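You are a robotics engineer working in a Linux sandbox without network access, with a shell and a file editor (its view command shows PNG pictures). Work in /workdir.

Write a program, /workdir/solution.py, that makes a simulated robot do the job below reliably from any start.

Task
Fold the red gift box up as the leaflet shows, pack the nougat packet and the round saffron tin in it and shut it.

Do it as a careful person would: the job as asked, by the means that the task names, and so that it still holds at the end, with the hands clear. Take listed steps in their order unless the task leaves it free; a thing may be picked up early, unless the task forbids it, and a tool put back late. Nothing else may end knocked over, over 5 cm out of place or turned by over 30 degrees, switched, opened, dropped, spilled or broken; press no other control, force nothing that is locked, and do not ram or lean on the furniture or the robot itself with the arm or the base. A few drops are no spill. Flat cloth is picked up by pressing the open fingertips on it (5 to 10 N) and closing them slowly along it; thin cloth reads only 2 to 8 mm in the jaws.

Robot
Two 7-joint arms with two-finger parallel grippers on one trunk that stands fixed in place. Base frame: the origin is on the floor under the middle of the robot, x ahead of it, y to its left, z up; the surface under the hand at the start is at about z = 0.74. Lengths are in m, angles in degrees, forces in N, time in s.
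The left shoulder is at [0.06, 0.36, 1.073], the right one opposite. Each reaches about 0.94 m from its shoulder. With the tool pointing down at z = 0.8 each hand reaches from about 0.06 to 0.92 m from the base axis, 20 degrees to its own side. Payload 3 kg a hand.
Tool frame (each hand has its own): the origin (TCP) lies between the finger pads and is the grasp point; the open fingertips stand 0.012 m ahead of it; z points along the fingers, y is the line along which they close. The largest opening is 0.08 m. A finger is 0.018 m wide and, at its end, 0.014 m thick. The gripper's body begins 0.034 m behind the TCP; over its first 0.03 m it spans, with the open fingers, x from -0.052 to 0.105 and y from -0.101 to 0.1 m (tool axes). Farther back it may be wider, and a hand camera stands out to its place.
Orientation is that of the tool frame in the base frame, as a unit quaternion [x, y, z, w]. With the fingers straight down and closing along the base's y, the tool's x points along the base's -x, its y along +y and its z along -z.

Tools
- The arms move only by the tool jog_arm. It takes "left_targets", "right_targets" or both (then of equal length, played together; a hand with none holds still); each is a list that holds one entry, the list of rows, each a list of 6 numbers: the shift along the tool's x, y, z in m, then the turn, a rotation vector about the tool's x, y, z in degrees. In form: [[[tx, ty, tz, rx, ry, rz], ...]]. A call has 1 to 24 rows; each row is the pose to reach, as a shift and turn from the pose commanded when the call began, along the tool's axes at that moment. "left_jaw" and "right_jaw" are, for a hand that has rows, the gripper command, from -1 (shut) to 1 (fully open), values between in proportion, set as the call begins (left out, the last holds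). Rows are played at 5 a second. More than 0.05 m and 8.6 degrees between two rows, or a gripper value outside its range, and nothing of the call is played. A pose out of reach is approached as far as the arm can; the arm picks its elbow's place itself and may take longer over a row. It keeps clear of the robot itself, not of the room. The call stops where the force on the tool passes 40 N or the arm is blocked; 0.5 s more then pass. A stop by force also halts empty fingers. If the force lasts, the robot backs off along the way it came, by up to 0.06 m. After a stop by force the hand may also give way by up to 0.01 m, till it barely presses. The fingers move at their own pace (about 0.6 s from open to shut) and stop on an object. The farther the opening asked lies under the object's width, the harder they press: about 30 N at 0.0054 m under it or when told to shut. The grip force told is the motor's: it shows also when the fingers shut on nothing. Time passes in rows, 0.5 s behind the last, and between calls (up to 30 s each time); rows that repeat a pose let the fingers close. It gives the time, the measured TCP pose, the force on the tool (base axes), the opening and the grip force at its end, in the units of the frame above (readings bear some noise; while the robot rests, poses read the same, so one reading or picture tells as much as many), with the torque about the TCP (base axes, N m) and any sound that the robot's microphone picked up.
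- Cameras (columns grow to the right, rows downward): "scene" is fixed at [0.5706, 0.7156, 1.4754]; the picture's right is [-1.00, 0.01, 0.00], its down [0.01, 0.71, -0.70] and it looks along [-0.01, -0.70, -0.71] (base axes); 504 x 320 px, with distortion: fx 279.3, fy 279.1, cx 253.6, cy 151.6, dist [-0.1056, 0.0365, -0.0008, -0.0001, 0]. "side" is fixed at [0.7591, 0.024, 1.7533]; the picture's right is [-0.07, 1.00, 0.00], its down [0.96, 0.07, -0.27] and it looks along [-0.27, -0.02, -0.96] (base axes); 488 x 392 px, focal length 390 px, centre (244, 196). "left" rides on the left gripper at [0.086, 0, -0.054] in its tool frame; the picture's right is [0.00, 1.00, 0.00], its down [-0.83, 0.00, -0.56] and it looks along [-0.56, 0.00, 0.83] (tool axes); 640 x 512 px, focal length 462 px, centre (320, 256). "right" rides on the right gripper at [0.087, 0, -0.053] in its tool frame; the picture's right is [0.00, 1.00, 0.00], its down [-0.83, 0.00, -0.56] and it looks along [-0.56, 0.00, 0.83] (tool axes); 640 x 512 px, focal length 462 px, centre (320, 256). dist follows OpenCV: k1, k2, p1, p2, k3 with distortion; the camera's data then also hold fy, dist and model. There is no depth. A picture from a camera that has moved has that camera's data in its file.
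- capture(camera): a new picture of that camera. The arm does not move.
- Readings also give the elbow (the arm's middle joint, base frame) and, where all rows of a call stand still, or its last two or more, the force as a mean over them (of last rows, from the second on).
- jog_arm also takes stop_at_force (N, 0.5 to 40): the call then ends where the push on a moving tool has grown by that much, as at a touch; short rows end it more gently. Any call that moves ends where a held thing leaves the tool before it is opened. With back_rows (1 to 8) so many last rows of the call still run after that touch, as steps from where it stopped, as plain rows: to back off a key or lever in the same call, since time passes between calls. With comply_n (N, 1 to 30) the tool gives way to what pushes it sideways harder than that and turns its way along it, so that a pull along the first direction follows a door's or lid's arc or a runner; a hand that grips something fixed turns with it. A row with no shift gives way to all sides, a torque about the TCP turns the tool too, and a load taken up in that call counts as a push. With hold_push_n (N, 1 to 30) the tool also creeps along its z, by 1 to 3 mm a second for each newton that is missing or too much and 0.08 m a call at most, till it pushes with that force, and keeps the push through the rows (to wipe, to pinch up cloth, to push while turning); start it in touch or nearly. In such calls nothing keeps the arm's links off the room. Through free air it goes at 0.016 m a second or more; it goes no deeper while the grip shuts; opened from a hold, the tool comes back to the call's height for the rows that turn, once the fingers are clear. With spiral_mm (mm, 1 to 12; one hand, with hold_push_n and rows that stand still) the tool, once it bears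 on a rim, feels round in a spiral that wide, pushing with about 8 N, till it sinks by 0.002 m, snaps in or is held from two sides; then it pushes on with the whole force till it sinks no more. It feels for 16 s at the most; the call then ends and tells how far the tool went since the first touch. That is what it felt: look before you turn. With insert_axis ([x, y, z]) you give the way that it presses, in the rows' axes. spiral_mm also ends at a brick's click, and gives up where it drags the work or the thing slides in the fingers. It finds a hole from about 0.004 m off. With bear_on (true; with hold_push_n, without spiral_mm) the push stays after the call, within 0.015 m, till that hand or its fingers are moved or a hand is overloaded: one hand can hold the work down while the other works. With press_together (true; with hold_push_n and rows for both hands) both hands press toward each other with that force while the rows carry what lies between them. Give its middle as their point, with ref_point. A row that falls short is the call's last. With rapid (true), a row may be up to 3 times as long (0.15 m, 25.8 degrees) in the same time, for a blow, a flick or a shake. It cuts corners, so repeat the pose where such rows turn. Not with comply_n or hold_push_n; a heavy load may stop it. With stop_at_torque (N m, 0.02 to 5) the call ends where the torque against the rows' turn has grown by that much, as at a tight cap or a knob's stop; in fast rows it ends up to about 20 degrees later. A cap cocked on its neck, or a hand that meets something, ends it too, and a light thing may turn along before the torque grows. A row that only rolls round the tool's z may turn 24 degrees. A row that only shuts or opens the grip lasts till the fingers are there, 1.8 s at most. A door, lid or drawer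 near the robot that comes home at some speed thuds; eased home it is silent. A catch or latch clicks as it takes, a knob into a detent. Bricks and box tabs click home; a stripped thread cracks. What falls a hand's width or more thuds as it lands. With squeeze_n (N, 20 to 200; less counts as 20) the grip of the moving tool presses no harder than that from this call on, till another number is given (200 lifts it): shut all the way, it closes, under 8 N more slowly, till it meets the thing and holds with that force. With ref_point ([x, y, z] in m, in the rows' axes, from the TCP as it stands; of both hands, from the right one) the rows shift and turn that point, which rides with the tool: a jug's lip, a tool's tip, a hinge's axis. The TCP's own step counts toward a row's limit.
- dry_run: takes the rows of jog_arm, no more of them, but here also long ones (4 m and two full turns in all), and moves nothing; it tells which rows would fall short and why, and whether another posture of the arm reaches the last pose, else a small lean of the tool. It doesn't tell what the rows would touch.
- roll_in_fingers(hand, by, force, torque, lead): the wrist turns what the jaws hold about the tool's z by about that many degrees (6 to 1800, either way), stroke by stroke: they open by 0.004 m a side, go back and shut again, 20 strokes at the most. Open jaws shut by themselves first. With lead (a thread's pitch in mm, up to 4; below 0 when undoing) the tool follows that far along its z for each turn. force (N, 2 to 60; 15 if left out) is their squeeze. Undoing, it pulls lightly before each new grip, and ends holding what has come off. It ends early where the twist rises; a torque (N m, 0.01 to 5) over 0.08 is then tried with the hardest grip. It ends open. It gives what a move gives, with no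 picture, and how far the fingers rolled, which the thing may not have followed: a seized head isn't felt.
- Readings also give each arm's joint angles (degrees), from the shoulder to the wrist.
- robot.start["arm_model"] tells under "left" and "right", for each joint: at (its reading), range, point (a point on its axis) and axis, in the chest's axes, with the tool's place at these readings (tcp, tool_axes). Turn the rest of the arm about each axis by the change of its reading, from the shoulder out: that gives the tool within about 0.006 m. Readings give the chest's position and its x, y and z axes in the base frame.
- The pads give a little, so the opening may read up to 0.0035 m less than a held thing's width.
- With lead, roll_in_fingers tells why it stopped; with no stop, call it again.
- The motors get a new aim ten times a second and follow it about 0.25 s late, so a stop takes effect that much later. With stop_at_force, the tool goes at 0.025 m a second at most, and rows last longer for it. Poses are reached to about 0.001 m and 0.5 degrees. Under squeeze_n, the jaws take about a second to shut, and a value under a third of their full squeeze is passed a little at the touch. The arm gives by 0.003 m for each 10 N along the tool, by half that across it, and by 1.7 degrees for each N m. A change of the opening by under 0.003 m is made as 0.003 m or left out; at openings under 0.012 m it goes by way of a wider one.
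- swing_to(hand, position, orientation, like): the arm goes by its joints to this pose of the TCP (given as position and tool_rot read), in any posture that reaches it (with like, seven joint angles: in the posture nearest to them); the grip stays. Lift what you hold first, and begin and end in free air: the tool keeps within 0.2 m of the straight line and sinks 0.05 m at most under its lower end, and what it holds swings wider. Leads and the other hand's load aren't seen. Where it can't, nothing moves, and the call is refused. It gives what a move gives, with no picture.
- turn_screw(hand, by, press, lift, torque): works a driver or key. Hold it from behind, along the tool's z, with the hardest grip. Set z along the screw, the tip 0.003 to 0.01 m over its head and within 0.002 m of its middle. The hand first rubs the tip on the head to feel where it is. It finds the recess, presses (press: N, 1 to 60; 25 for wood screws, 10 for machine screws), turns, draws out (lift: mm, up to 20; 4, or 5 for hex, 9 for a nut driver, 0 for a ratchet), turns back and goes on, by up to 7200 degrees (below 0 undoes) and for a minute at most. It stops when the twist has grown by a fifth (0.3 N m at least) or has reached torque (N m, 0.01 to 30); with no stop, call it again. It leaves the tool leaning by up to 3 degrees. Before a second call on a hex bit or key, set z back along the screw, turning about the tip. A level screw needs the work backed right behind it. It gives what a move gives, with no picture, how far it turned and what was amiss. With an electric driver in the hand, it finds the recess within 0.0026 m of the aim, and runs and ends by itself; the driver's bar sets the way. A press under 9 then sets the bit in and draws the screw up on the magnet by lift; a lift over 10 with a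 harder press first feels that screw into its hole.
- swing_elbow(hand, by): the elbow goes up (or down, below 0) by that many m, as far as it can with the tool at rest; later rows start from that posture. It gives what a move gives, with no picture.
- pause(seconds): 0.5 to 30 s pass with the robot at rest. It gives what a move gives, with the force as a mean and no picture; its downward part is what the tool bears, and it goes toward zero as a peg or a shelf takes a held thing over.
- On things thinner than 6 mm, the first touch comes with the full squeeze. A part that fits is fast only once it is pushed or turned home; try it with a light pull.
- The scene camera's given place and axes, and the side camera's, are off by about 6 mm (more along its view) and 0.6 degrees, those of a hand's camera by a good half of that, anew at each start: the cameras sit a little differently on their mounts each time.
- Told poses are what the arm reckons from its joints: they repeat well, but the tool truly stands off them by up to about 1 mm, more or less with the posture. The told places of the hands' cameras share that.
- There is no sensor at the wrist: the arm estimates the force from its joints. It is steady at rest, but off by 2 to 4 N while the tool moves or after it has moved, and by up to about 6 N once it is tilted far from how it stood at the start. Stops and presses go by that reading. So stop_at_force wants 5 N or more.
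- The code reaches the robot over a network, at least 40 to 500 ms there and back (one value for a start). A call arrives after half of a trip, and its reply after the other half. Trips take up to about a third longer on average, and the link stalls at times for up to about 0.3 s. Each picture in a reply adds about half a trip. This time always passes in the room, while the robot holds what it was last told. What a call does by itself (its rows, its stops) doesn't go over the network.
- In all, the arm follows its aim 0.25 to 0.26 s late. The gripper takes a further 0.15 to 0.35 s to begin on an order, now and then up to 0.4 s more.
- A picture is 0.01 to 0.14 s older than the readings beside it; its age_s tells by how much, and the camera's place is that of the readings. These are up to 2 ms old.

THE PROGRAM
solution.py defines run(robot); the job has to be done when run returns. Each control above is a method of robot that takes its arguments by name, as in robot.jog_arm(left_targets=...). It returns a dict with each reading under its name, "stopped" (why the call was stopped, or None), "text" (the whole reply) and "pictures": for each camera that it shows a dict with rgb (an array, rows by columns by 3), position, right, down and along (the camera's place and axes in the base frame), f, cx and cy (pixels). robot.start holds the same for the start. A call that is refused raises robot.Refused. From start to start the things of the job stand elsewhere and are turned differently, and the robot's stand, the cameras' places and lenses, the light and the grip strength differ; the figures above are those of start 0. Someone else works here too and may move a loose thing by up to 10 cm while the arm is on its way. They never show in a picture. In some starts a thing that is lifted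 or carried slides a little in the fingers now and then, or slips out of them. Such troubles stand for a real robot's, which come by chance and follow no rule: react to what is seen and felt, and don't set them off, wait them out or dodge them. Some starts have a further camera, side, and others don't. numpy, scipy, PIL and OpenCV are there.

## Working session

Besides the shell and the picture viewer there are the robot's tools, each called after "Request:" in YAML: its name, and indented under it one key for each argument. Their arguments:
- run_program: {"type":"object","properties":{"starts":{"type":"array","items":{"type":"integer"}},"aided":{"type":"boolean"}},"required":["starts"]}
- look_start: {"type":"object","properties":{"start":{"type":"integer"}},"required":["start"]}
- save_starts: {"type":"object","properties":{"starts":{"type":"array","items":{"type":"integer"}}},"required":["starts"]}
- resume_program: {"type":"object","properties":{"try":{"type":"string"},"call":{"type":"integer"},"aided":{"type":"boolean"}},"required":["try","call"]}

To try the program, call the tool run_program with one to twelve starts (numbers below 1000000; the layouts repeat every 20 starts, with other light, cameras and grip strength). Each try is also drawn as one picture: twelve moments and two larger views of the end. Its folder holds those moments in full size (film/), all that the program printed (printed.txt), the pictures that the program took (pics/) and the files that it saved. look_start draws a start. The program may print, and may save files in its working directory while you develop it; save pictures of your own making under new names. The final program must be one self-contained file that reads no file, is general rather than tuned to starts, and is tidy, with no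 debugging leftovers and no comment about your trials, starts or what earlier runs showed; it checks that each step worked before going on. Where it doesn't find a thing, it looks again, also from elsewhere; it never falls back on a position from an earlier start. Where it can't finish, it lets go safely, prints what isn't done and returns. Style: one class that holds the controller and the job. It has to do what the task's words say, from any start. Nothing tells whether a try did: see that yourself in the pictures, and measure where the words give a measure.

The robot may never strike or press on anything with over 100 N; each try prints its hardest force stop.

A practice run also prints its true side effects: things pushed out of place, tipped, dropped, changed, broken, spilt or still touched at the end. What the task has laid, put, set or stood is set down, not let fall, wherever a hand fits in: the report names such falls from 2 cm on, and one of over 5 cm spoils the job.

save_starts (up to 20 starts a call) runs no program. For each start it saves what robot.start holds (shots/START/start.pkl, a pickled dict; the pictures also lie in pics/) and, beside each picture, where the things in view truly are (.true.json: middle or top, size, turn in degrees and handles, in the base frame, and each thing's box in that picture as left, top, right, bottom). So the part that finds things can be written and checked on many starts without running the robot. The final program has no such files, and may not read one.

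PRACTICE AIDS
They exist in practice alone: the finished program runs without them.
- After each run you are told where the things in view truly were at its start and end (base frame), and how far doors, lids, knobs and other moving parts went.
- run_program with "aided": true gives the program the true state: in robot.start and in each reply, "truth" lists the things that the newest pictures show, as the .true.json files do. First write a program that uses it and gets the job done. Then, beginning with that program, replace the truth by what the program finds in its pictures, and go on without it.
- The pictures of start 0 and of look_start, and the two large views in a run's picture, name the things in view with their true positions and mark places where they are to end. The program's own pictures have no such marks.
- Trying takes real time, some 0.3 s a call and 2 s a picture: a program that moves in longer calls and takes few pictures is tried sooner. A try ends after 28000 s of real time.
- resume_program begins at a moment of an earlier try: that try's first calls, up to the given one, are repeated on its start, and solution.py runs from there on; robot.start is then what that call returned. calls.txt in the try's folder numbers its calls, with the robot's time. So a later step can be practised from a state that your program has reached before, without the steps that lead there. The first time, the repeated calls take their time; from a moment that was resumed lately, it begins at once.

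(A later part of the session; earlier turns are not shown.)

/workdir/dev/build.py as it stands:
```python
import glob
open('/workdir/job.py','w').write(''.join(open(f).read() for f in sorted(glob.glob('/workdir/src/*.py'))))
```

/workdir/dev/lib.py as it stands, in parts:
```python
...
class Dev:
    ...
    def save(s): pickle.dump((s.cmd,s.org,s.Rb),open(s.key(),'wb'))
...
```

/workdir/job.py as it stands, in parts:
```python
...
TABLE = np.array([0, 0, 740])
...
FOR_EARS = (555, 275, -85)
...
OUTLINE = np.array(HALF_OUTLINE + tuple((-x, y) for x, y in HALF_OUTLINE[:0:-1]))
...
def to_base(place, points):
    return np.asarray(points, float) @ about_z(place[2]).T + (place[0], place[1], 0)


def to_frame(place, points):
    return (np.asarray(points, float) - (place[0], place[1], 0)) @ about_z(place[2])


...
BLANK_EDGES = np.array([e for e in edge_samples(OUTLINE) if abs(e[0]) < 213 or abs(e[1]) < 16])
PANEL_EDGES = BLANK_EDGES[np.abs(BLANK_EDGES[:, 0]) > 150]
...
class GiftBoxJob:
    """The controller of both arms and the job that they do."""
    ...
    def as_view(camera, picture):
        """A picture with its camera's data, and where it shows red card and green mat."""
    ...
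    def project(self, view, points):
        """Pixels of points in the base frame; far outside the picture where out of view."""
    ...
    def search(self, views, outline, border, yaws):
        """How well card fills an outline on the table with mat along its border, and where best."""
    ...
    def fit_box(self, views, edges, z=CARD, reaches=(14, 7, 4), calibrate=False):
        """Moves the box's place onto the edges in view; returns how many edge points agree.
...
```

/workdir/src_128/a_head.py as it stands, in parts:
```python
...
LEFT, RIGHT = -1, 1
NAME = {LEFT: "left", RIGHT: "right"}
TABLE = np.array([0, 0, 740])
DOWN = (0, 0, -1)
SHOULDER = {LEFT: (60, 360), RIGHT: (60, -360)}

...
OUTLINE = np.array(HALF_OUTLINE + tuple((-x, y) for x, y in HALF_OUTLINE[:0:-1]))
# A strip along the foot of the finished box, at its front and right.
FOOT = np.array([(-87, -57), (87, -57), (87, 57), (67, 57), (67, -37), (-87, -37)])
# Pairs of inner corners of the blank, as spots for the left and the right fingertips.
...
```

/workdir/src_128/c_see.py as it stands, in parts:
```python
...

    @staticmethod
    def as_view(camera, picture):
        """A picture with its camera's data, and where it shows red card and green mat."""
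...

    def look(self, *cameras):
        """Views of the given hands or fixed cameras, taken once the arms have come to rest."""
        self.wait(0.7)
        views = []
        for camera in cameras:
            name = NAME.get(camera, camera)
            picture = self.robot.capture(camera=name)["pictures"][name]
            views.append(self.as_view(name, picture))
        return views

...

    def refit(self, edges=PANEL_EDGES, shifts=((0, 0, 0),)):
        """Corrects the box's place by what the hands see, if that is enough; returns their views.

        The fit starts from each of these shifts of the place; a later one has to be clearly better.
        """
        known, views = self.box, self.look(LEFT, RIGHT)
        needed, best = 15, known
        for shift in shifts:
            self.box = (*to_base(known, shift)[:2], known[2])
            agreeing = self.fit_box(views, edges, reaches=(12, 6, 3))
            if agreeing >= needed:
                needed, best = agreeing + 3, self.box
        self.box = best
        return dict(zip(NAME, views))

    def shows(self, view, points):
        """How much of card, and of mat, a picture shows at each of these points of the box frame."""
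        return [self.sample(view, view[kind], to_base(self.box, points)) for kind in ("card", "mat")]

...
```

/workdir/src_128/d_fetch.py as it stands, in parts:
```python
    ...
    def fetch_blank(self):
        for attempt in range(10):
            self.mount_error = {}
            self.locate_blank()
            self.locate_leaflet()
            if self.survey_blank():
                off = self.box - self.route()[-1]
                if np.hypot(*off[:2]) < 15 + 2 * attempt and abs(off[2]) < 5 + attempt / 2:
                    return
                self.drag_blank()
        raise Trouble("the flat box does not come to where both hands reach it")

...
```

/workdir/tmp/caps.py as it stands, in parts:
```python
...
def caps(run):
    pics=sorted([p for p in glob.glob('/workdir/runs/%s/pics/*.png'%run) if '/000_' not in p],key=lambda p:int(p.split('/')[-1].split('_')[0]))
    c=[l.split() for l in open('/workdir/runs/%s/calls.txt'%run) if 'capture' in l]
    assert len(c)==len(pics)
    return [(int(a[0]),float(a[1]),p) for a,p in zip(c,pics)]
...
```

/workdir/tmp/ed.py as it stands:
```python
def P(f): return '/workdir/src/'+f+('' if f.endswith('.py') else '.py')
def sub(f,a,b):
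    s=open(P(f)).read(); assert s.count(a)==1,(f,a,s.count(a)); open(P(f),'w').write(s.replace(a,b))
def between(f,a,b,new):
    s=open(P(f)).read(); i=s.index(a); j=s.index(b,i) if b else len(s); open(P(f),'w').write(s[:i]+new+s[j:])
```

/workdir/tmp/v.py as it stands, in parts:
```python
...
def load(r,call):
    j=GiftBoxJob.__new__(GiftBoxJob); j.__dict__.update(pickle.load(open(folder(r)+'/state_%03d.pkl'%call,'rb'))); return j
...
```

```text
truly, parts that move: red gift box left front ear turns from 90 (shut) to 0 (open) degrees: -0 at the start, -21.9 to 161.6 on the way, 89.5 at the end; red gift box left outer wall turns from 90 (shut) to 0 (open) degrees: -0 at the start, -0.5 to 90.5 on the way, 89.6 at the end; red gift box left wall top turns from 90 (shut) to 0 (open) degrees: 0 at the start, -0.4 to 89.8 on the way, 88.3 at the end; red gift box left inner wall turns from 90 (shut) to 0 (open) degrees: 0 at the start, 0 to 141.1 on the way, 91.1 at the end; red gift box front wall turns from 90 (shut) to 0 (open) degrees: 0 at the start, 0 to 147.1 on the way, 89.4 at the end; red gift box left back ear turns from 90 (shut) to 0 (open) degrees: 0 at the start, -20.6 to 154.8 on the way, 89.5 at the end; red gift box back wall turns from 90 (shut) to 0 (open) degrees: -0 at the start, -0 to 149.3 on the way, 91 at the end; red gift box right front ear turns from 90 (shut) to 0 (open) degrees: -0 at the start, -21.9 to 171.7 on the way, 89.5 at the end
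The box is folded, packed and shut.

start 411: the program ran to its end; ended at 873 s after 512 calls; force stops 0; side effects: none; picture: runs/128_start411/film.png
truly, at the start (base frame, m): red gift box middle [0.454, 0.089, 0.741], turned -99.0 degrees; nougat packet middle [0.375, -0.197, 0.759], turned 15.0 degrees; red gift box inside top [0.458, 0.089, 0.742], turned -99.0 degrees; round saffron tin middle [0.407, -0.289, 0.758], turned 27.0 degrees; red gift box left back ear middle [0.555, 0.183, 0.741], turned to 0.0 degrees (shut 90.0, open 0.0); red gift box left lid wing middle [0.642, 0.162, 0.741], turned to 0.0 degrees (shut 90.0, open 0.0); red gift box left inner wall middle [0.482, 0.27, 0.741], turned to 0.0 degrees (shut 90.0, open 0.0); red gift box left wall top middle [0.477, 0.238, 0.741], turned to 0.0 degrees (shut 90.0, open 0.0); red gift box left outer wall middle [0.472, 0.205, 0.741], turned to -0.0 degrees (shut 90.0, open 0.0); red gift box back wall middle [0.54, 0.076, 0.741], turned to -0.0 degrees (shut 90.0, open 0.0); red gift box lid middle [0.625, 0.063, 0.741], turned to 0.0 degrees (shut 90.0, open 0.0); gift board middle [0.39, -0.24, 0.744], turned 19.0 degrees; red gift box left front ear middle [0.387, 0.209, 0.741], turned to -0.0 degrees (shut 90.0, open 0.0); red gift box tuck flap middle [0.707, 0.05, 0.741], turned to -0.0 degrees (shut 90.0, open 0.0); red gift box front wall middle [0.369, 0.103, 0.741], turned to 0.0 degrees (shut 90.0, open 0.0); red gift box right lid wing middle [0.611, -0.037, 0.741], turned to 0.0 degrees (shut 90.0, open 0.0)
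truly, at the end (base frame, m): red gift box middle [0.488, 0.214, 0.741], turned -91.0 degrees; nougat packet middle [0.496, 0.243, 0.752], turned 0.0 degrees; red gift box inside top [0.492, 0.214, 0.742], turned -91.0 degrees; round saffron tin middle [0.486, 0.186, 0.751], turned 26.0 degrees; red gift box left wall top middle [0.49, 0.297, 0.803], turned to 94.3 degrees (shut 90.0, open 0.0); red gift box right wall top middle [0.486, 0.13, 0.803], turned to 88.8 degrees (shut 90.0, open 0.0); red gift box left lid wing middle [0.489, 0.289, 0.778], turned to 94.2 degrees (shut 90.0, open 0.0); red gift box left front ear middle [0.458, 0.298, 0.771], turned to 89.5 degrees (shut 90.0, open 0.0); red gift box left outer wall middle [0.49, 0.3, 0.772], turned to 89.6 degrees (shut 90.0, open 0.0); red gift box left inner wall middle [0.49, 0.295, 0.772], turned to 85.0 degrees (shut 90.0, open 0.0); red gift box lid middle [0.488, 0.214, 0.801], turned to 91.3 degrees (shut 90.0, open 0.0); red gift box right front ear middle [0.454, 0.131, 0.771], turned to 89.5 degrees (shut 90.0, open 0.0); red gift box left back ear middle [0.521, 0.297, 0.77], turned to 89.5 degrees (shut 90.0, open 0.0); red gift box right lid wing middle [0.486, 0.137, 0.778], turned to 92.2 degrees (shut 90.0, open 0.0); red gift box right outer wall middle [0.486, 0.128, 0.772], turned to 89.6 degrees (shut 90.0, open 0.0); red gift box right inner wall middle [0.486, 0.133, 0.773], turned to 90.5 degrees (shut 90.0, open 0.0)
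truly, parts that move: red gift box left back ear turns from 90 (shut) to 0 (open) degrees: 0 at the start, -25.2 to 155.6 on the way, 89.5 at the end; red gift box left lid wing turns from 90 (shut) to 0 (open) degrees: 0 at the start, 0 to 163.3 on the way, 94.2 at the end; red gift box left inner wall turns from 90 (shut) to 0 (open) degrees: 0 at the start, 0 to 139.6 on the way, 85 at the end; red gift box left wall top turns from 90 (shut) to 0 (open) degrees: 0 at the start, -0.3 to 95.4 on the way, 94.3 at the end; red gift box left outer wall turns from 90 (shut) to 0 (open) degrees: -0 at the start, -0.7 to 90.4 on the way, 89.6 at the end; red gift box back wall turns from 90 (shut) to 0 (open) degrees: -0 at the start, -0 to 150.9 on the way, 90.8 at the end; red gift box lid turns from 90 (shut) to 0 (open) degrees: 0 at the start, -24.1 to 91.5 on the way, 91.3 at the end; red gift box left front ear turns from 90 (shut) to 0 (open) degrees: -0 at the start, -14.9 to 161.8 on the way, 89.5 at the end
The box is folded, packed and shut.
```

```bash
cd /workdir; cat tmp/caps.py; sed -n 150,210p runs/128_start407/calls.txt | cut -c1-200
```

```text
import sys,glob,json
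import numpy as np
from PIL import Image
def caps(run):
    pics=sorted([p for p in glob.glob('/workdir/runs/%s/pics/*.png'%run) if '/000_' not in p],key=lambda p:int(p.split('/')[-1].split('_')[0]))
    c=[l.split() for l in open('/workdir/runs/%s/calls.txt'%run) if 'capture' in l]
    assert len(c)==len(pics)
    return [(int(a[0]),float(a[1]),p) for a,p in zip(c,pics)]
def sheet(paths,cols=4,w=480,out='/workdir/tmp/v.png'):
    h=w*4//5; rows=-(-len(paths)//cols); W=Image.new('RGB',(w*cols,h*rows))
    for i,p in enumerate(paths): W.paste(Image.open(p).convert('RGB').resize((w,h)),(i%cols*w,i//cols*h))
    W.save(out)
if __name__=='__main__':
    run,lo,hi=sys.argv[1],int(sys.argv[2]),int(sys.argv[3])
    L=[c for c in caps(run) if lo<=c[0]<=hi]
    for n,t,p in L: print(n,t,p.split('/')[-1],(np.array(json.load(open(p[:-4]+'.json'))['position'])*1000-(0,0,740)).round())
    if len(sys.argv)>4: sheet([p for n,t,p in L if len(sys.argv)==5 or str(n) in sys.argv[5:]],int(sys.argv[4]))
150 246.7 s pause
151 246.9 s capture
152 249.2 s jog_arm
153 250.7 s swing_elbow
154 253.0 s jog_arm
155 254.0 s jog_arm
156 257.3 s jog_arm
157 259.2 s jog_arm
158 263.0 s jog_arm
159 264.4 s jog_arm
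160 266.7 s jog_arm
161 268.1 s jog_arm
162 270.7 s jog_arm
163 271.7 s swing_elbow
164 274.7 s jog_arm
165 276.1 s pause
166 276.2 s capture
167 276.5 s capture
168 277.9 s jog_arm
169 283.3 s jog_arm
170 287.9 s pause
171 292.1 s jog_arm
172 293.2 s jog_arm
173 294.5 s pause
174 294.6 s capture
175 294.8 s capture
176 296.5 s swing_elbow
177 297.8 s jog_arm
178 299.1 s pause
179 299.2 s capture
180 299.4 s capture
181 300.8 s jog_arm
182 306.2 s jog_arm
183 310.8 s pause
184 315.1 s jog_arm
185 316.2 s jog_arm
186 317.5 s pause
187 317.6 s capture
188 317.9 s capture
189 319.5 s swing_elbow
190 320.7 s jog_arm
191 322.0 s pause
192 322.1 s capture
193 322.4 s capture
194 323.7 s jog_arm
195 329.1 s jog_arm
196 333.8 s pause
197 338.0 s jog_arm
198 339.0 s jog_arm
199 340.4 s pause
200 340.5 s capture
201 340.7 s capture
202 343.2 s jog_arm
203 345.1 s jog_arm
204 347.7 s jog_arm
205 350.4 s jog_arm
```

View /workdir/runs/128_start407/film.png

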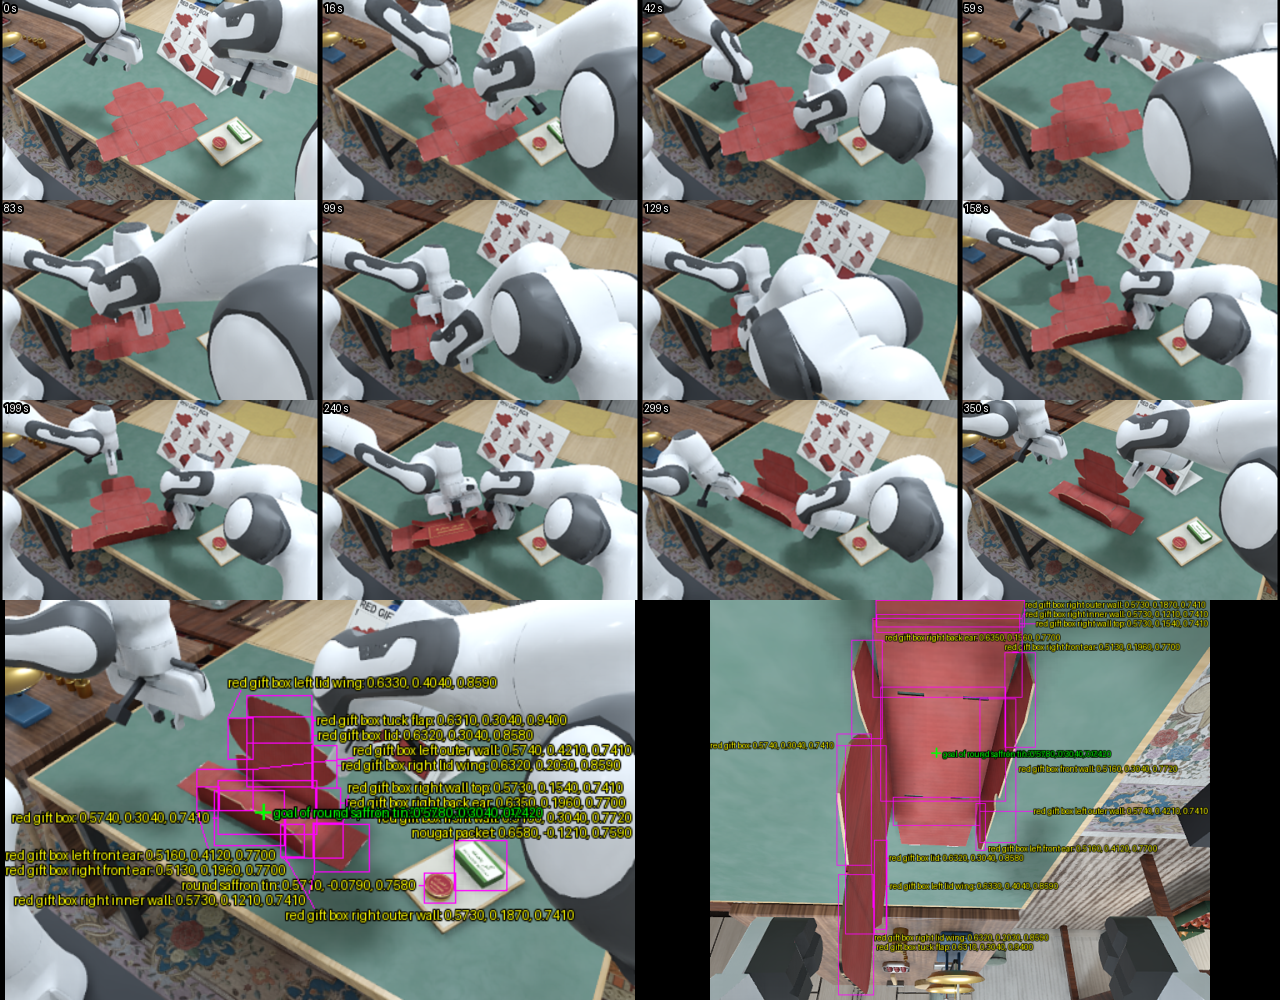

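```bash
cd /workdir; python tmp/caps.py 128_start407 164 201 4 166 167 174 175 179 180 187 188 192 193 200 201; cat tmp/ov.py; ls runs/128_start407; head -c 600 runs/128_start407/printed.txt
```

```text
166 276.2 197_left.png [344. 411. 141.]
167 276.5 198_right.png [580.   3.  33.]
174 294.6 206_left.png [386. 411. 176.]
175 294.8 207_right.png [581.   3.  32.]
179 299.2 212_left.png [344. 410. 141.]
180 299.4 213_right.png [581.   4.  32.]
187 317.6 221_left.png [386. 411. 176.]
188 317.9 222_right.png [581.   3.  32.]
192 322.1 226_left.png [344. 411. 141.]
193 322.4 227_right.png [581.   3.  32.]
200 340.5 235_left.png [385. 411. 175.]
201 340.7 236_right.png [581.   3.  32.]
import sys,glob,json,pickle; sys.path.insert(0,'/workdir'); sys.path.insert(0,'/workdir/tmp')
from job import *
from caps import *
np.set_printoptions(precision=1,suppress=True)
j=GiftBoxJob.__new__(GiftBoxJob); j.mount_error={}
def view(p):
    pic=json.load(open(p[:-4]+'.json')); pic['rgb']=np.array(Image.open(p).convert('RGB'))
    return j.as_view(p.split('_')[-1][:-4],pic)
def draw(v,box):
    im=v['rgb'].copy()
    for poly in ([(-87,-57,0),(87,-57,0),(87,57,0),(-87,57,0)],[(-87,-57,63),(87,-57,63),(87,57,63),(-87,57,63)],[(-78,56,63),(78,56,63),(78,56,173),(-78,56,173)],[(-74,56,173),(74,56,173),(74,56,230),(-74,56,230)]):
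        cv2.polylines(im,[j.project(v,to_base(box,poly)).round().astype(np.int32)],True,(255,255,0),1)
    return im
ims=[]
for run,a,b in (('122_start331',488,(506,524)),('122_start330',None,None)):
    C={n:p for n,t,p in caps(run)}
    if a is None:
        ns=list(C); k=[i for i,n in enumerate(ns) if 'left' in C[n]][-1]; a=ns[k-1]; b=(ns[k],ns[k+1])
    v=view(C[a]); m,j.box=j.search([v],FOOT,FOOT[:3],np.arange(-120,-60,3)); print(m,j.fit_box([v],FOOT_EDGES,0.5),np.array(j.box))
    ims.append(np.hstack([draw(view(C[n]),j.box) for n in b]))
Image.fromarray(np.vstack(ims)).save('tmp/v.png')
calls.txt
film
film.png
pics
printed.txt
solution.py
Stopped: an ear does not stay folded in. Not done: fold in the ears; fold and lock the left wall; fold and lock the right wall; pack the nougat packet; pack the saffron tin; fold the wings of the lid; shut the lid.
```

View /workdir/tmp/v.png

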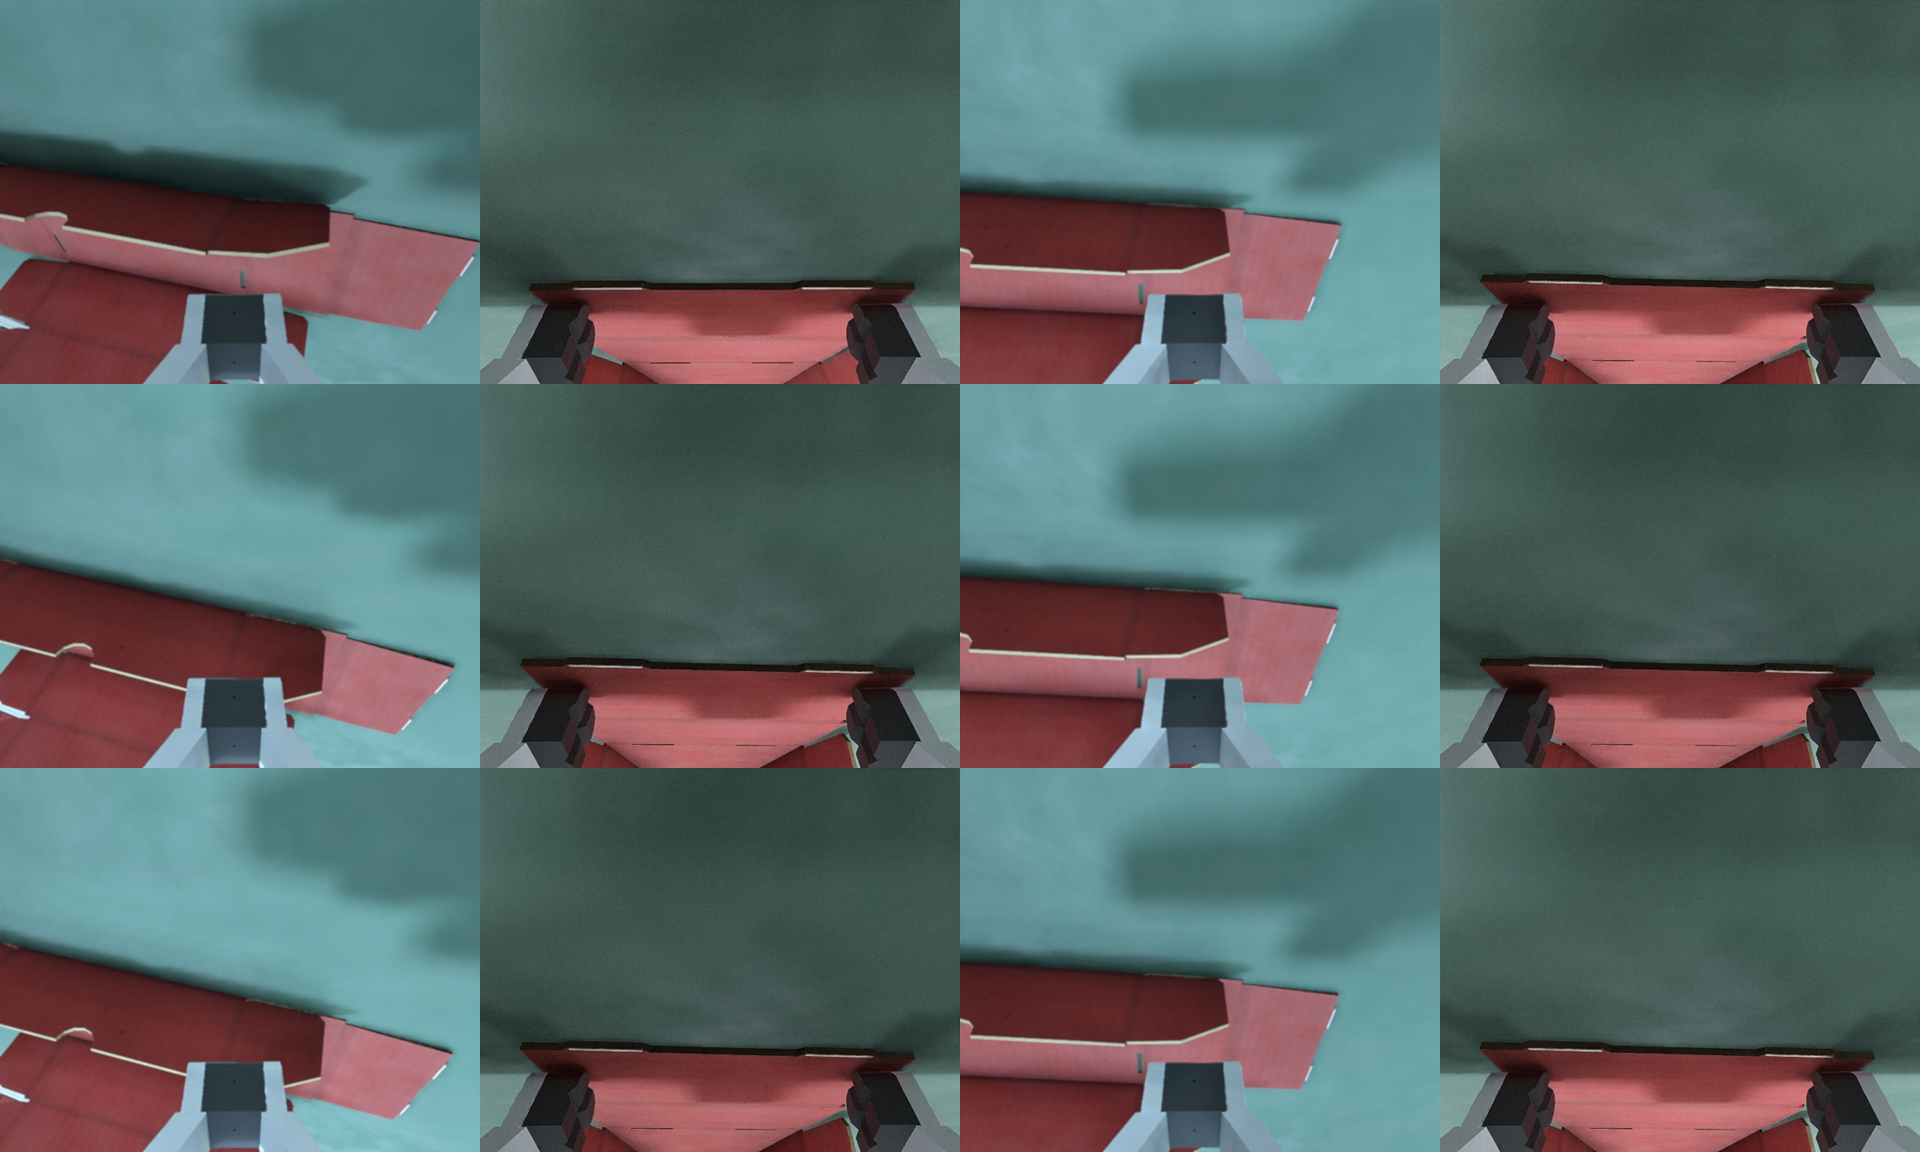

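```bash
cd /workdir; python tmp/caps.py 128_start407 0 167; cat > tmp/off.py <<'EOF'
import sys,glob,json,pickle; sys.path.insert(0,'/workdir'); sys.path.insert(0,'/workdir/tmp')
from job import *
from caps import *
np.set_printoptions(precision=1,suppress=True,linewidth=200)
j=GiftBoxJob.__new__(GiftBoxJob); j.mount_error={}
def view(p):
    pic=json.load(open(p[:-4]+'.json')); pic['rgb']=np.array(Image.open(p).convert('RGB'))
    return j.as_view(p.split('_')[-1][:-4],pic)
def pos(p): return np.array(json.load(open(p[:-4]+'.json'))['position'])*1000-TABLE
def calibrate(run):
    C=caps(run); calls=[l.split() for l in open('/workdir/runs/%s/calls.txt'%run)]
    sw=[int(c[0]) for c in calls if c[-1]=='swing_to']
    k=[c for c in C if c[0]<sw[0]][-6:]
    V=[view(c[2]) for c in k]; j.mount_error={}
    m,j.box=j.search(V[2:4],OUTLINE,[*OUTLINE,OUTLINE[0]],range(-60,-20,3))
    j.fit_box(V,BLANK_EDGES); n=j.fit_box(V,BLANK_EDGES,reaches=(14,10,7,4),calibrate=True)
    return n
def outline(v,box,col=(255,255,0),im=None):
    im=v['rgb'].copy() if im is None else im
    for poly in ([(-213.8,-51.5,2),(-149.5,-54,2),(-149.5,-57,2),(149.5,-57,2),(149.5,-54,2),(213.8,-51.5,2),(213.8,51.5,2),(149.5,54,2),(149.5,57,2),(-149.5,57,2),(-149.5,54,2),(-213.8,51.5,2)],):
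        P=np.array(poly+poly[:1],float); P=np.concatenate([np.linspace(a,b,20) for a,b in zip(P,P[1:])])
        for q in j.project(v,to_base(box,P)):
            if np.abs(q).max()<2000: cv2.circle(im,tuple(int(x) for x in q),2,col,-1)
    return im
EOF
cat > tmp/t1.py <<'EOF'
from off import *
run='128_start407'
print(calibrate(run),np.array(j.box)); b0=j.box
C={n:p for n,t,p in caps(run)}
ims=[outline(view(C[151]),b0)]
for n in (166,167): ims.append(outline(view(C[n]),FOR_EARS))
for sh in (0,-15,-30):
    j.box=(*to_base(FOR_EARS,(sh,0,0))[:2],-85); print(sh,j.fit_box([view(C[166]),view(C[167])],PANEL_EDGES,reaches=(12,6,3)),to_frame(FOR_EARS,(*j.box[:2],0)),j.box[2])
Image.fromarray(np.hstack(ims)).save('/workdir/tmp/v.png')
EOF
cd tmp; python t1.py
```

```text
2 1.4 002_left.png [396. 278. 339.]
3 1.7 003_right.png [ 466. -115.  366.]
4 1.9 004_scene.png [  27. -201.  741.]
7 6.2 007_left.png [414. 420. 394.]
8 6.4 008_right.png [413. 140. 393.]
11 12.4 012_left.png [508. 379. 234.]
12 12.6 013_right.png [590. -33. 233.]
15 16.5 017_left.png [441. 323. 233.]
16 16.7 018_right.png [508. -63. 234.]
19 20.6 021_left.png [457. 238. 233.]
20 20.8 022_right.png [442.  -6. 233.]
23 27.1 026_left.png [482. 466. 205.]
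24 27.3 027_right.png [680. -32. 205.]
27 30.7 031_left.png [482. 466. 106.]
28 30.9 032_right.png [680. -32. 105.]
41 52.3 048_left.png [464. 540. 226.]
42 52.5 049_right.png [588.  39. 226.]
43 52.7 050_scene.png [  27. -201.  741.]
46 58.9 054_left.png [414. 420. 394.]
47 59.1 055_right.png [413. 139. 393.]
50 64.9 059_left.png [455. 464. 234.]
51 65.1 060_right.png [536.  53. 234.]
54 68.9 063_left.png [389. 408. 234.]
55 69.1 064_right.png [455.  23. 234.]
58 72.9 068_left.png [404. 323. 233.]
59 73.1 069_right.png [389.  78. 233.]
67 88.4 080_left.png [556. 348.  30.]
68 88.6 081_right.png [454.  63. 215.]
85 113.0 102_right.png [476.  90. 111.]
98 146.1 118_left.png [588. 536. 165.]
99 146.3 119_right.png [664.  60.  33.]
110 165.6 132_left.png [552. 498. 112.]
134 196.6 159_left.png [549. 494. 111.]
138 201.4 164_left.png [588. 538. 165.]
139 201.6 165_right.png [666.  60.  34.]
151 246.9 180_left.png [602. 464. 319.]
166 276.2 197_left.png [344. 411. 141.]
167 276.5 198_right.png [580.   3.  33.]
463 [461.4 242.5 -41.9]
0 7 [-9.3  6.9  0. ] -87.00373903089155
-15 6 [-13.8  -1.3   0. ] -84.51802297925191
-30 4 [-17.7  -2.4   0. ] -84.20398945038914
```

View /workdir/tmp/v.png

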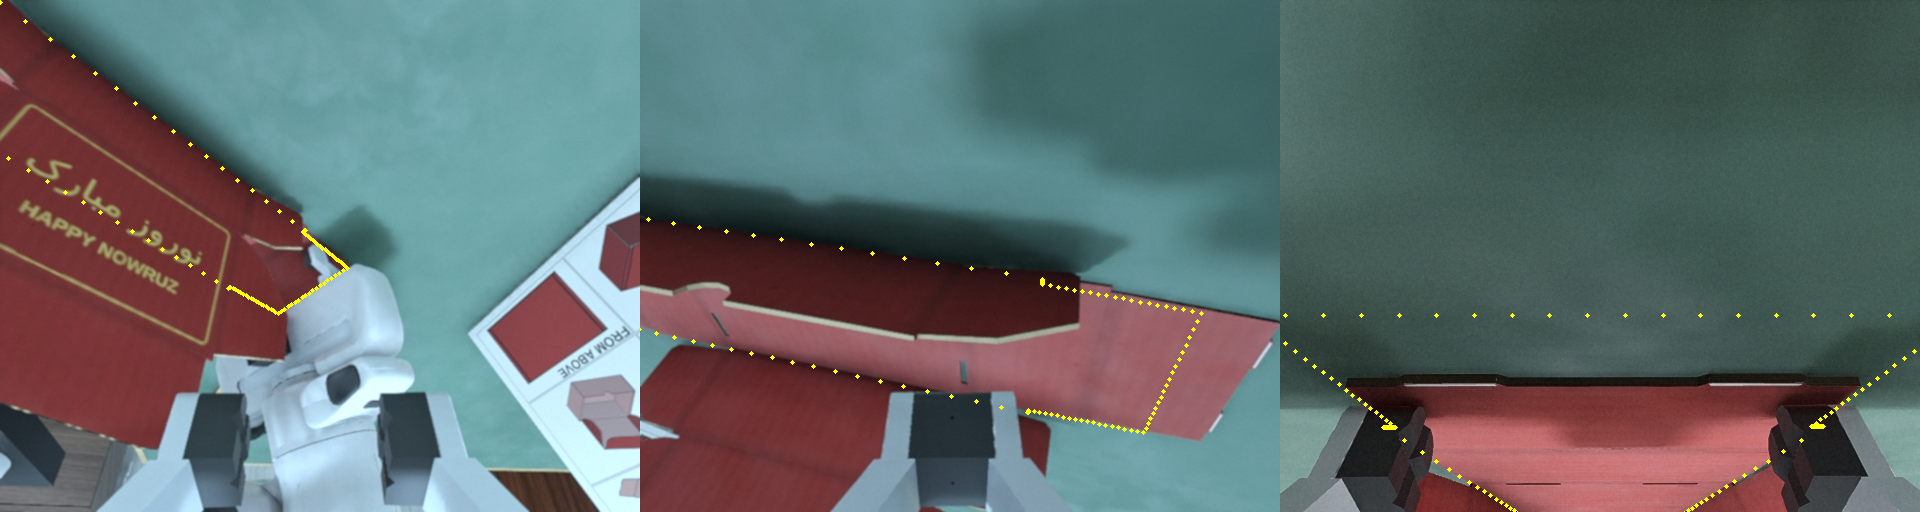

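```bash
cd /workdir/tmp; cat > t1.py <<'EOF'
from off import *
run='128_start407'
C={n:p for n,t,p in caps(run)}
ims=[]
for n in (166,167,174):
    v=view(C[n]); im=np.zeros_like(v['rgb']); im[v['card']]=(255,0,0); im[v['mat']]=(0,160,0); ims.append(im)
    r=v['redness']; print(n,np.percentile(r[r>0.1],[2,10,25,50,75,90])*100,np.percentile(r[v['mat']],[10,50,90])*100)
v=view(C[166]); print(v['rgb'][360,540],v['redness'][360,540])
Image.fromarray(np.hstack(ims)).save('/workdir/tmp/v.png')
EOF
python t1.py
```

```text
166 [24.8 40.2 43.8 66.3 74.3 77.6] [-42.8 -38.9 -36.3]
167 [12.  24.1 49.4 54.5 70.2 74.7] [-31.6 -28.7 -23.7]
174 [26.4 40.8 44.5 71.4 76.9 78.9] [-42.3 -39.2 -36.5]
[154  98 104] 0.4270482
```

View /workdir/tmp/v.png

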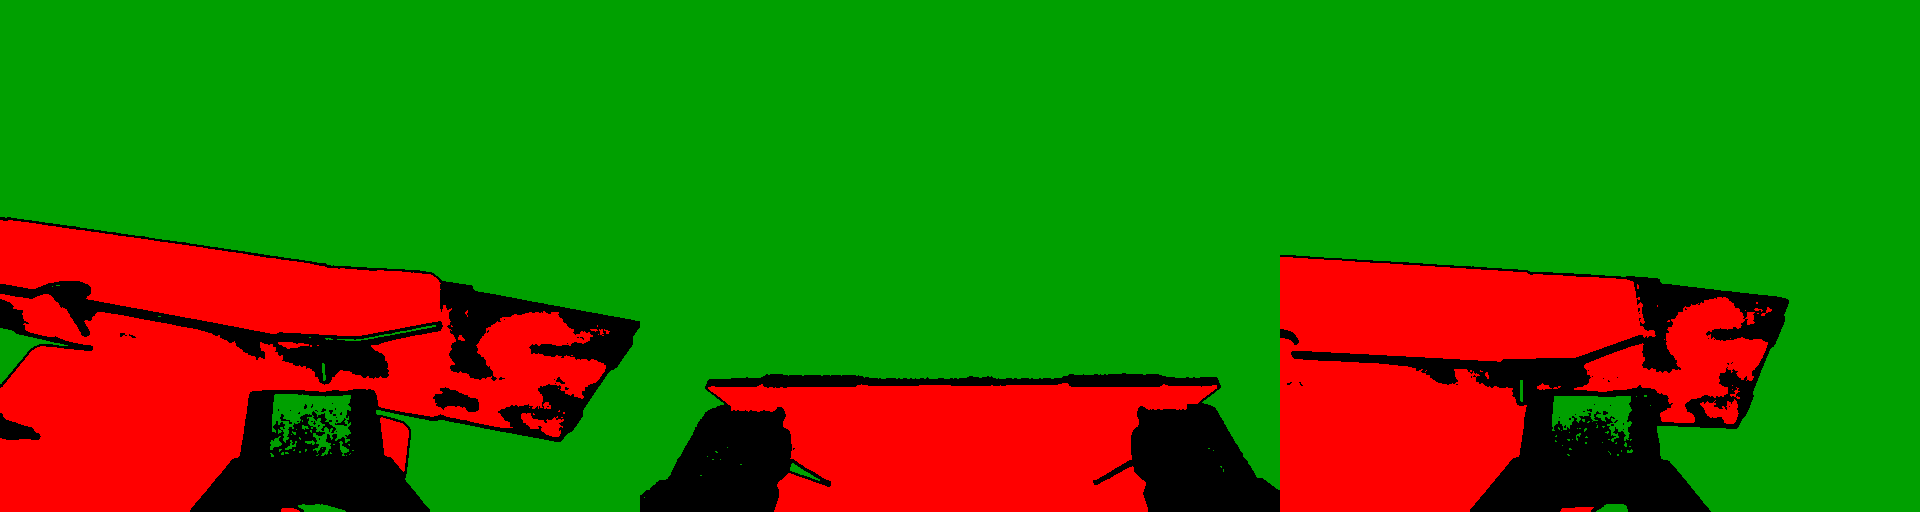

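```bash
cd /workdir/tmp; cat > t1.py <<'EOF'
from off import *
import os
for d in sorted(glob.glob('/workdir/runs/11[67]_*')+glob.glob('/workdir/runs/122_*')+glob.glob('/workdir/runs/128_*')):
    run=os.path.basename(d)
    try: C=caps(run)
    except AssertionError: continue
    o=run
    for cam in ('left','right'):
        M=[];G=[];K=[]
        L=[c for c in C if cam in c[2]]
        for n,t,p in L[::2]:
            v=view(p); r=v['redness']
            if v['mat'].mean()>0.2:
                m=np.median(r[v['mat']]); M.append(m)
                lg=np.log(v['smooth']); G.append(np.median((lg[...,1]-(lg[...,0]+lg[...,2])/2)[v['mat']]))
                c=cv2.erode((r>m+0.6).astype(np.uint8),np.ones((9,9)))>0
                if c.mean()>0.05: K.append((np.percentile(r[c],10),np.percentile(r[c],10)-m))
        M=np.array(M)*100; K=np.array(K)*100
        o+=' | mat %3.0f (%3.0f..%3.0f) g%2.0f card %2.0f/%2.0f rel %2.0f/%2.0f'%(np.median(M),M.min(),M.max(),100*np.median(G),*np.percentile(K[:,0],[10,50]),*np.percentile(K[:,1],[10,50]))
    print(o[4:],flush=True)
EOF
python t1.py
```

```text
start308 | mat -25 (-29..-24) g15 card 57/57 rel 82/82 | mat -28 (-31..-27) g14 card 53/56 rel 81/84
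start309 | mat -25 (-28..-25) g16 card 57/58 rel 82/84 | mat -26 (-29..-25) g16 card 57/60 rel 83/86
start310 | mat -24 (-28..-22) g17 card 58/60 rel 83/85 | mat -24 (-27..-23) g18 card 57/61 rel 83/85
start311 | mat -25 (-30..-25) g16 card 60/61 rel 85/86 | mat -25 (-28..-25) g16 card 60/62 rel 86/88
start312 | mat -20 (-24..-19) g15 card 60/61 rel 81/83 | mat -22 (-24..-21) g16 card 57/61 rel 81/83
start313 | mat -25 (-27..-24) g16 card 57/58 rel 82/83 | mat -22 (-24..-19) g15 card 59/63 rel 82/85
start314 | mat -21 (-23..-19) g16 card 62/64 rel 83/85 | mat -23 (-25..-21) g17 card 59/62 rel 83/85
start315 | mat -27 (-31..-27) g14 card 53/53 rel 80/81 | mat -31 (-34..-30) g15 card 49/52 rel 80/83
start316 | mat -27 (-32..-27) g16 card 49/50 rel 77/78 | mat -17 (-20..-15) g15 card 60/62 rel 78/80
start317 | mat -20 (-25..-20) g16 card 61/62 rel 81/82 | mat -24 (-28..-23) g16 card 57/59 rel 81/84
start318 | mat -25 (-28..-24) g18 card 53/54 rel 79/80 | mat -23 (-25..-22) g16 card 55/59 rel 78/82
start319 | mat -20 (-24..-20) g15 card 60/61 rel 81/82 | mat -21 (-24..-20) g16 card 59/62 rel 81/82
start320 | mat -23 (-26..-22) g16 card 58/60 rel 82/84 | mat -21 (-23..-19) g16 card 60/65 rel 82/86
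start321 | mat -24 (-28..-23) g14 card 60/61 rel 84/86 | mat -25 (-28..-24) g16 card 60/62 rel 85/88
start322 | mat -22 (-26..-22) g16 card 57/58 rel 80/81 | mat -22 (-25..-21) g16 card 59/63 rel 81/86
start323 | mat -27 (-31..-26) g17 card 53/54 rel 81/82 | mat -24 (-27..-22) g16 card 55/59 rel 80/83
start324 | mat -22 (-27..-22) g14 card 58/59 rel 81/83 | mat -19 (-23..-18) g15 card 61/63 rel 81/83
start325 | mat -24 (-27..-23) g15 card 59/60 rel 82/84 | mat -24 (-26..-23) g15 card 59/61 rel 82/85
start326 | mat -29 (-32..-28) g16 card 55/56 rel 84/85 | mat -28 (-30..-27) g16 card 56/59 rel 84/87
start327 | mat -18 (-22..-17) g14 card 60/62 rel 79/82 | mat -21 (-23..-20) g15 card 56/61 rel 79/82
start328 | mat -24 (-28..-23) g17 card 58/59 rel 82/83 | mat -22 (-25..-21) g17 card 59/62 rel 82/85
start329 | mat -25 (-29..-24) g17 card 60/61 rel 85/86 | mat -24 (-27..-24) g15 card 60/63 rel 85/89
start330 | mat -26 (-31..-24) g16 card 53/55 rel 80/83 | mat -24 (-28..-23) g16 card 54/58 rel 81/83
start331 | mat -20 (-24..-20) g14 card 56/56 rel 76/77 | mat -21 (-24..-20) g15 card 55/58 rel 76/80
start400 | mat -21 (-26..-20) g16 card 57/59 rel 79/82 | mat -20 (-23..-19) g15 card 57/62 rel 79/82
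start401 | mat -19 (-24..-19) g15 card 63/63 rel 82/83 | mat -19 (-22..-18) g15 card 64/66 rel 83/86
start402 | mat -19 (-22..-18) g15 card 59/59 rel 77/78 | mat -19 (-22..-17) g15 card 57/58 rel 76/78
start403 | mat -29 (-34..-27) g15 card 49/51 rel 79/83 | mat -23 (-27..-21) g15 card 54/58 rel 79/82
start404 | mat -23 (-28..-23) g17 card 55/56 rel 78/82 | mat -26 (-29..-24) g14 card 52/55 rel 78/81
start405 | mat -19 (-21..-18) g15 card 64/65 rel 83/84 | mat -18 (-20..-17) g16 card 66/68 rel 84/86
start406 | mat -19 (-23..-19) g14 card 61/62 rel 80/81 | mat -18 (-20..-15) g14 card 61/63 rel 79/81
start407 | mat -39 (-42..-39) g19 card 39/41 rel 78/80 | mat -26 (-30..-25) g16 card 50/54 rel 78/79
start408 | mat -20 (-24..-19) g16 card 58/59 rel 79/80 | mat -19 (-21..-17) g16 card 58/61 rel 77/80
start409 | mat -25 (-28..-24) g15 card 55/56 rel 80/81 | mat -24 (-27..-23) g15 card 54/58 rel 79/83
start410 | mat -19 (-22..-18) g14 card 62/64 rel 82/83 | mat -27 (-29..-26) g16 card 54/58 rel 82/85
start411 | mat -21 (-26..-20) g15 card 57/58 rel 78/79 | mat -23 (-27..-22) g16 card 55/58 rel 78/81
```

```bash
cd /workdir; cat > tmp/e1.py <<'EOF'
from ed import *
between('c_see','    @staticmethod\n    def as_view','    def look(','''    def as_view(self, camera, picture):
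        """A picture with its camera's data, and where it shows red card and green mat.

        The camera's colour cast, as the mat shows it, is taken out first.
        """
        def is_mat(red, blue):
            return (red < -0.03) & (red + blue < -0.14)

        rgb = cv2.GaussianBlur(picture["rgb"].astype(np.float32), (0, 0), 0.8) + 8
        tint = np.log(rgb[..., ::2] / rgb[..., 1:2])
        mat = is_mat(tint[..., 0], tint[..., 1])
        if mat.mean() > 0.2:
            self.cast[camera] = np.median(tint[mat], axis=0) - MAT_TINT
        red, blue = (tint - self.cast.get(camera, 0)).transpose(2, 0, 1)
        return dict(picture, camera=camera, smooth=rgb, card=red > 0.42, mat=is_mat(red, blue),
                    redness=red, greenness=np.maximum(-np.maximum(red, blue), 0),
                    position=np.array(picture["position"]) * 1000 - TABLE,
                    axes=np.array([picture["right"], picture["down"], picture["along"]]).T)

''')
sub('a_head','''        self.mount_error = {}
''','''        self.mount_error = {}
        self.cast = {}
''')
sub('a_head','''DOWN = (0, 0, -1)
''','''MAT_TINT = (-0.23, -0.08)  # log of the mat's red and blue over its green
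DOWN = (0, 0, -1)
''')
sub('a_head','''# A strip along the foot of the finished box, at its front and right.
''','''# What still lies on the mat once the front and the back wall stand.
STRIP = np.array([(-150, 54), (-214, 52), (-214, -52), (-150, -57),
                  (150, -57), (214, -52), (214, 52), (150, 54)])
# A strip along the foot of the finished box, at its front and right.
''')
between('c_see','    def refit(','    def shows(','''    def refit(self, edges=PANEL_EDGES):
        """Corrects the box's place by what the hands see, if that is enough; returns their views.

        The box is also looked for farther off, where it has to fit clearly better.
        """
        known, views = self.box, self.look(LEFT, RIGHT)
        _, elsewhere = self.search(views, STRIP, STRIP, known[2] + np.arange(-24, 25, 2))
        needed, best = 15, known
        for place in (known, elsewhere):
            self.box = place
            agreeing = self.fit_box(views, edges, reaches=(12, 6, 3))
            if agreeing >= needed:
                needed, best = agreeing + 3, self.box
        self.box = best
        return dict(zip(NAME, views))

''')
EOF
grep -n "mount_error = {}" src/*.py; grep -n "def steady_for_ears\|def ear_stands\|def straighten_walls" src/*.py; cd tmp; python e1.py; cd ..; python dev/build.py
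```

```text
src/a_head.py:170:        self.mount_error = {}
src/d_fetch.py:131:            self.mount_error = {}
src/f_walls.py:138:    def steady_for_ears(self, holder):
src/f_walls.py:189:    def ear_stands(self, hand, end):
src/f_walls.py:197:    def straighten_walls(self):
```

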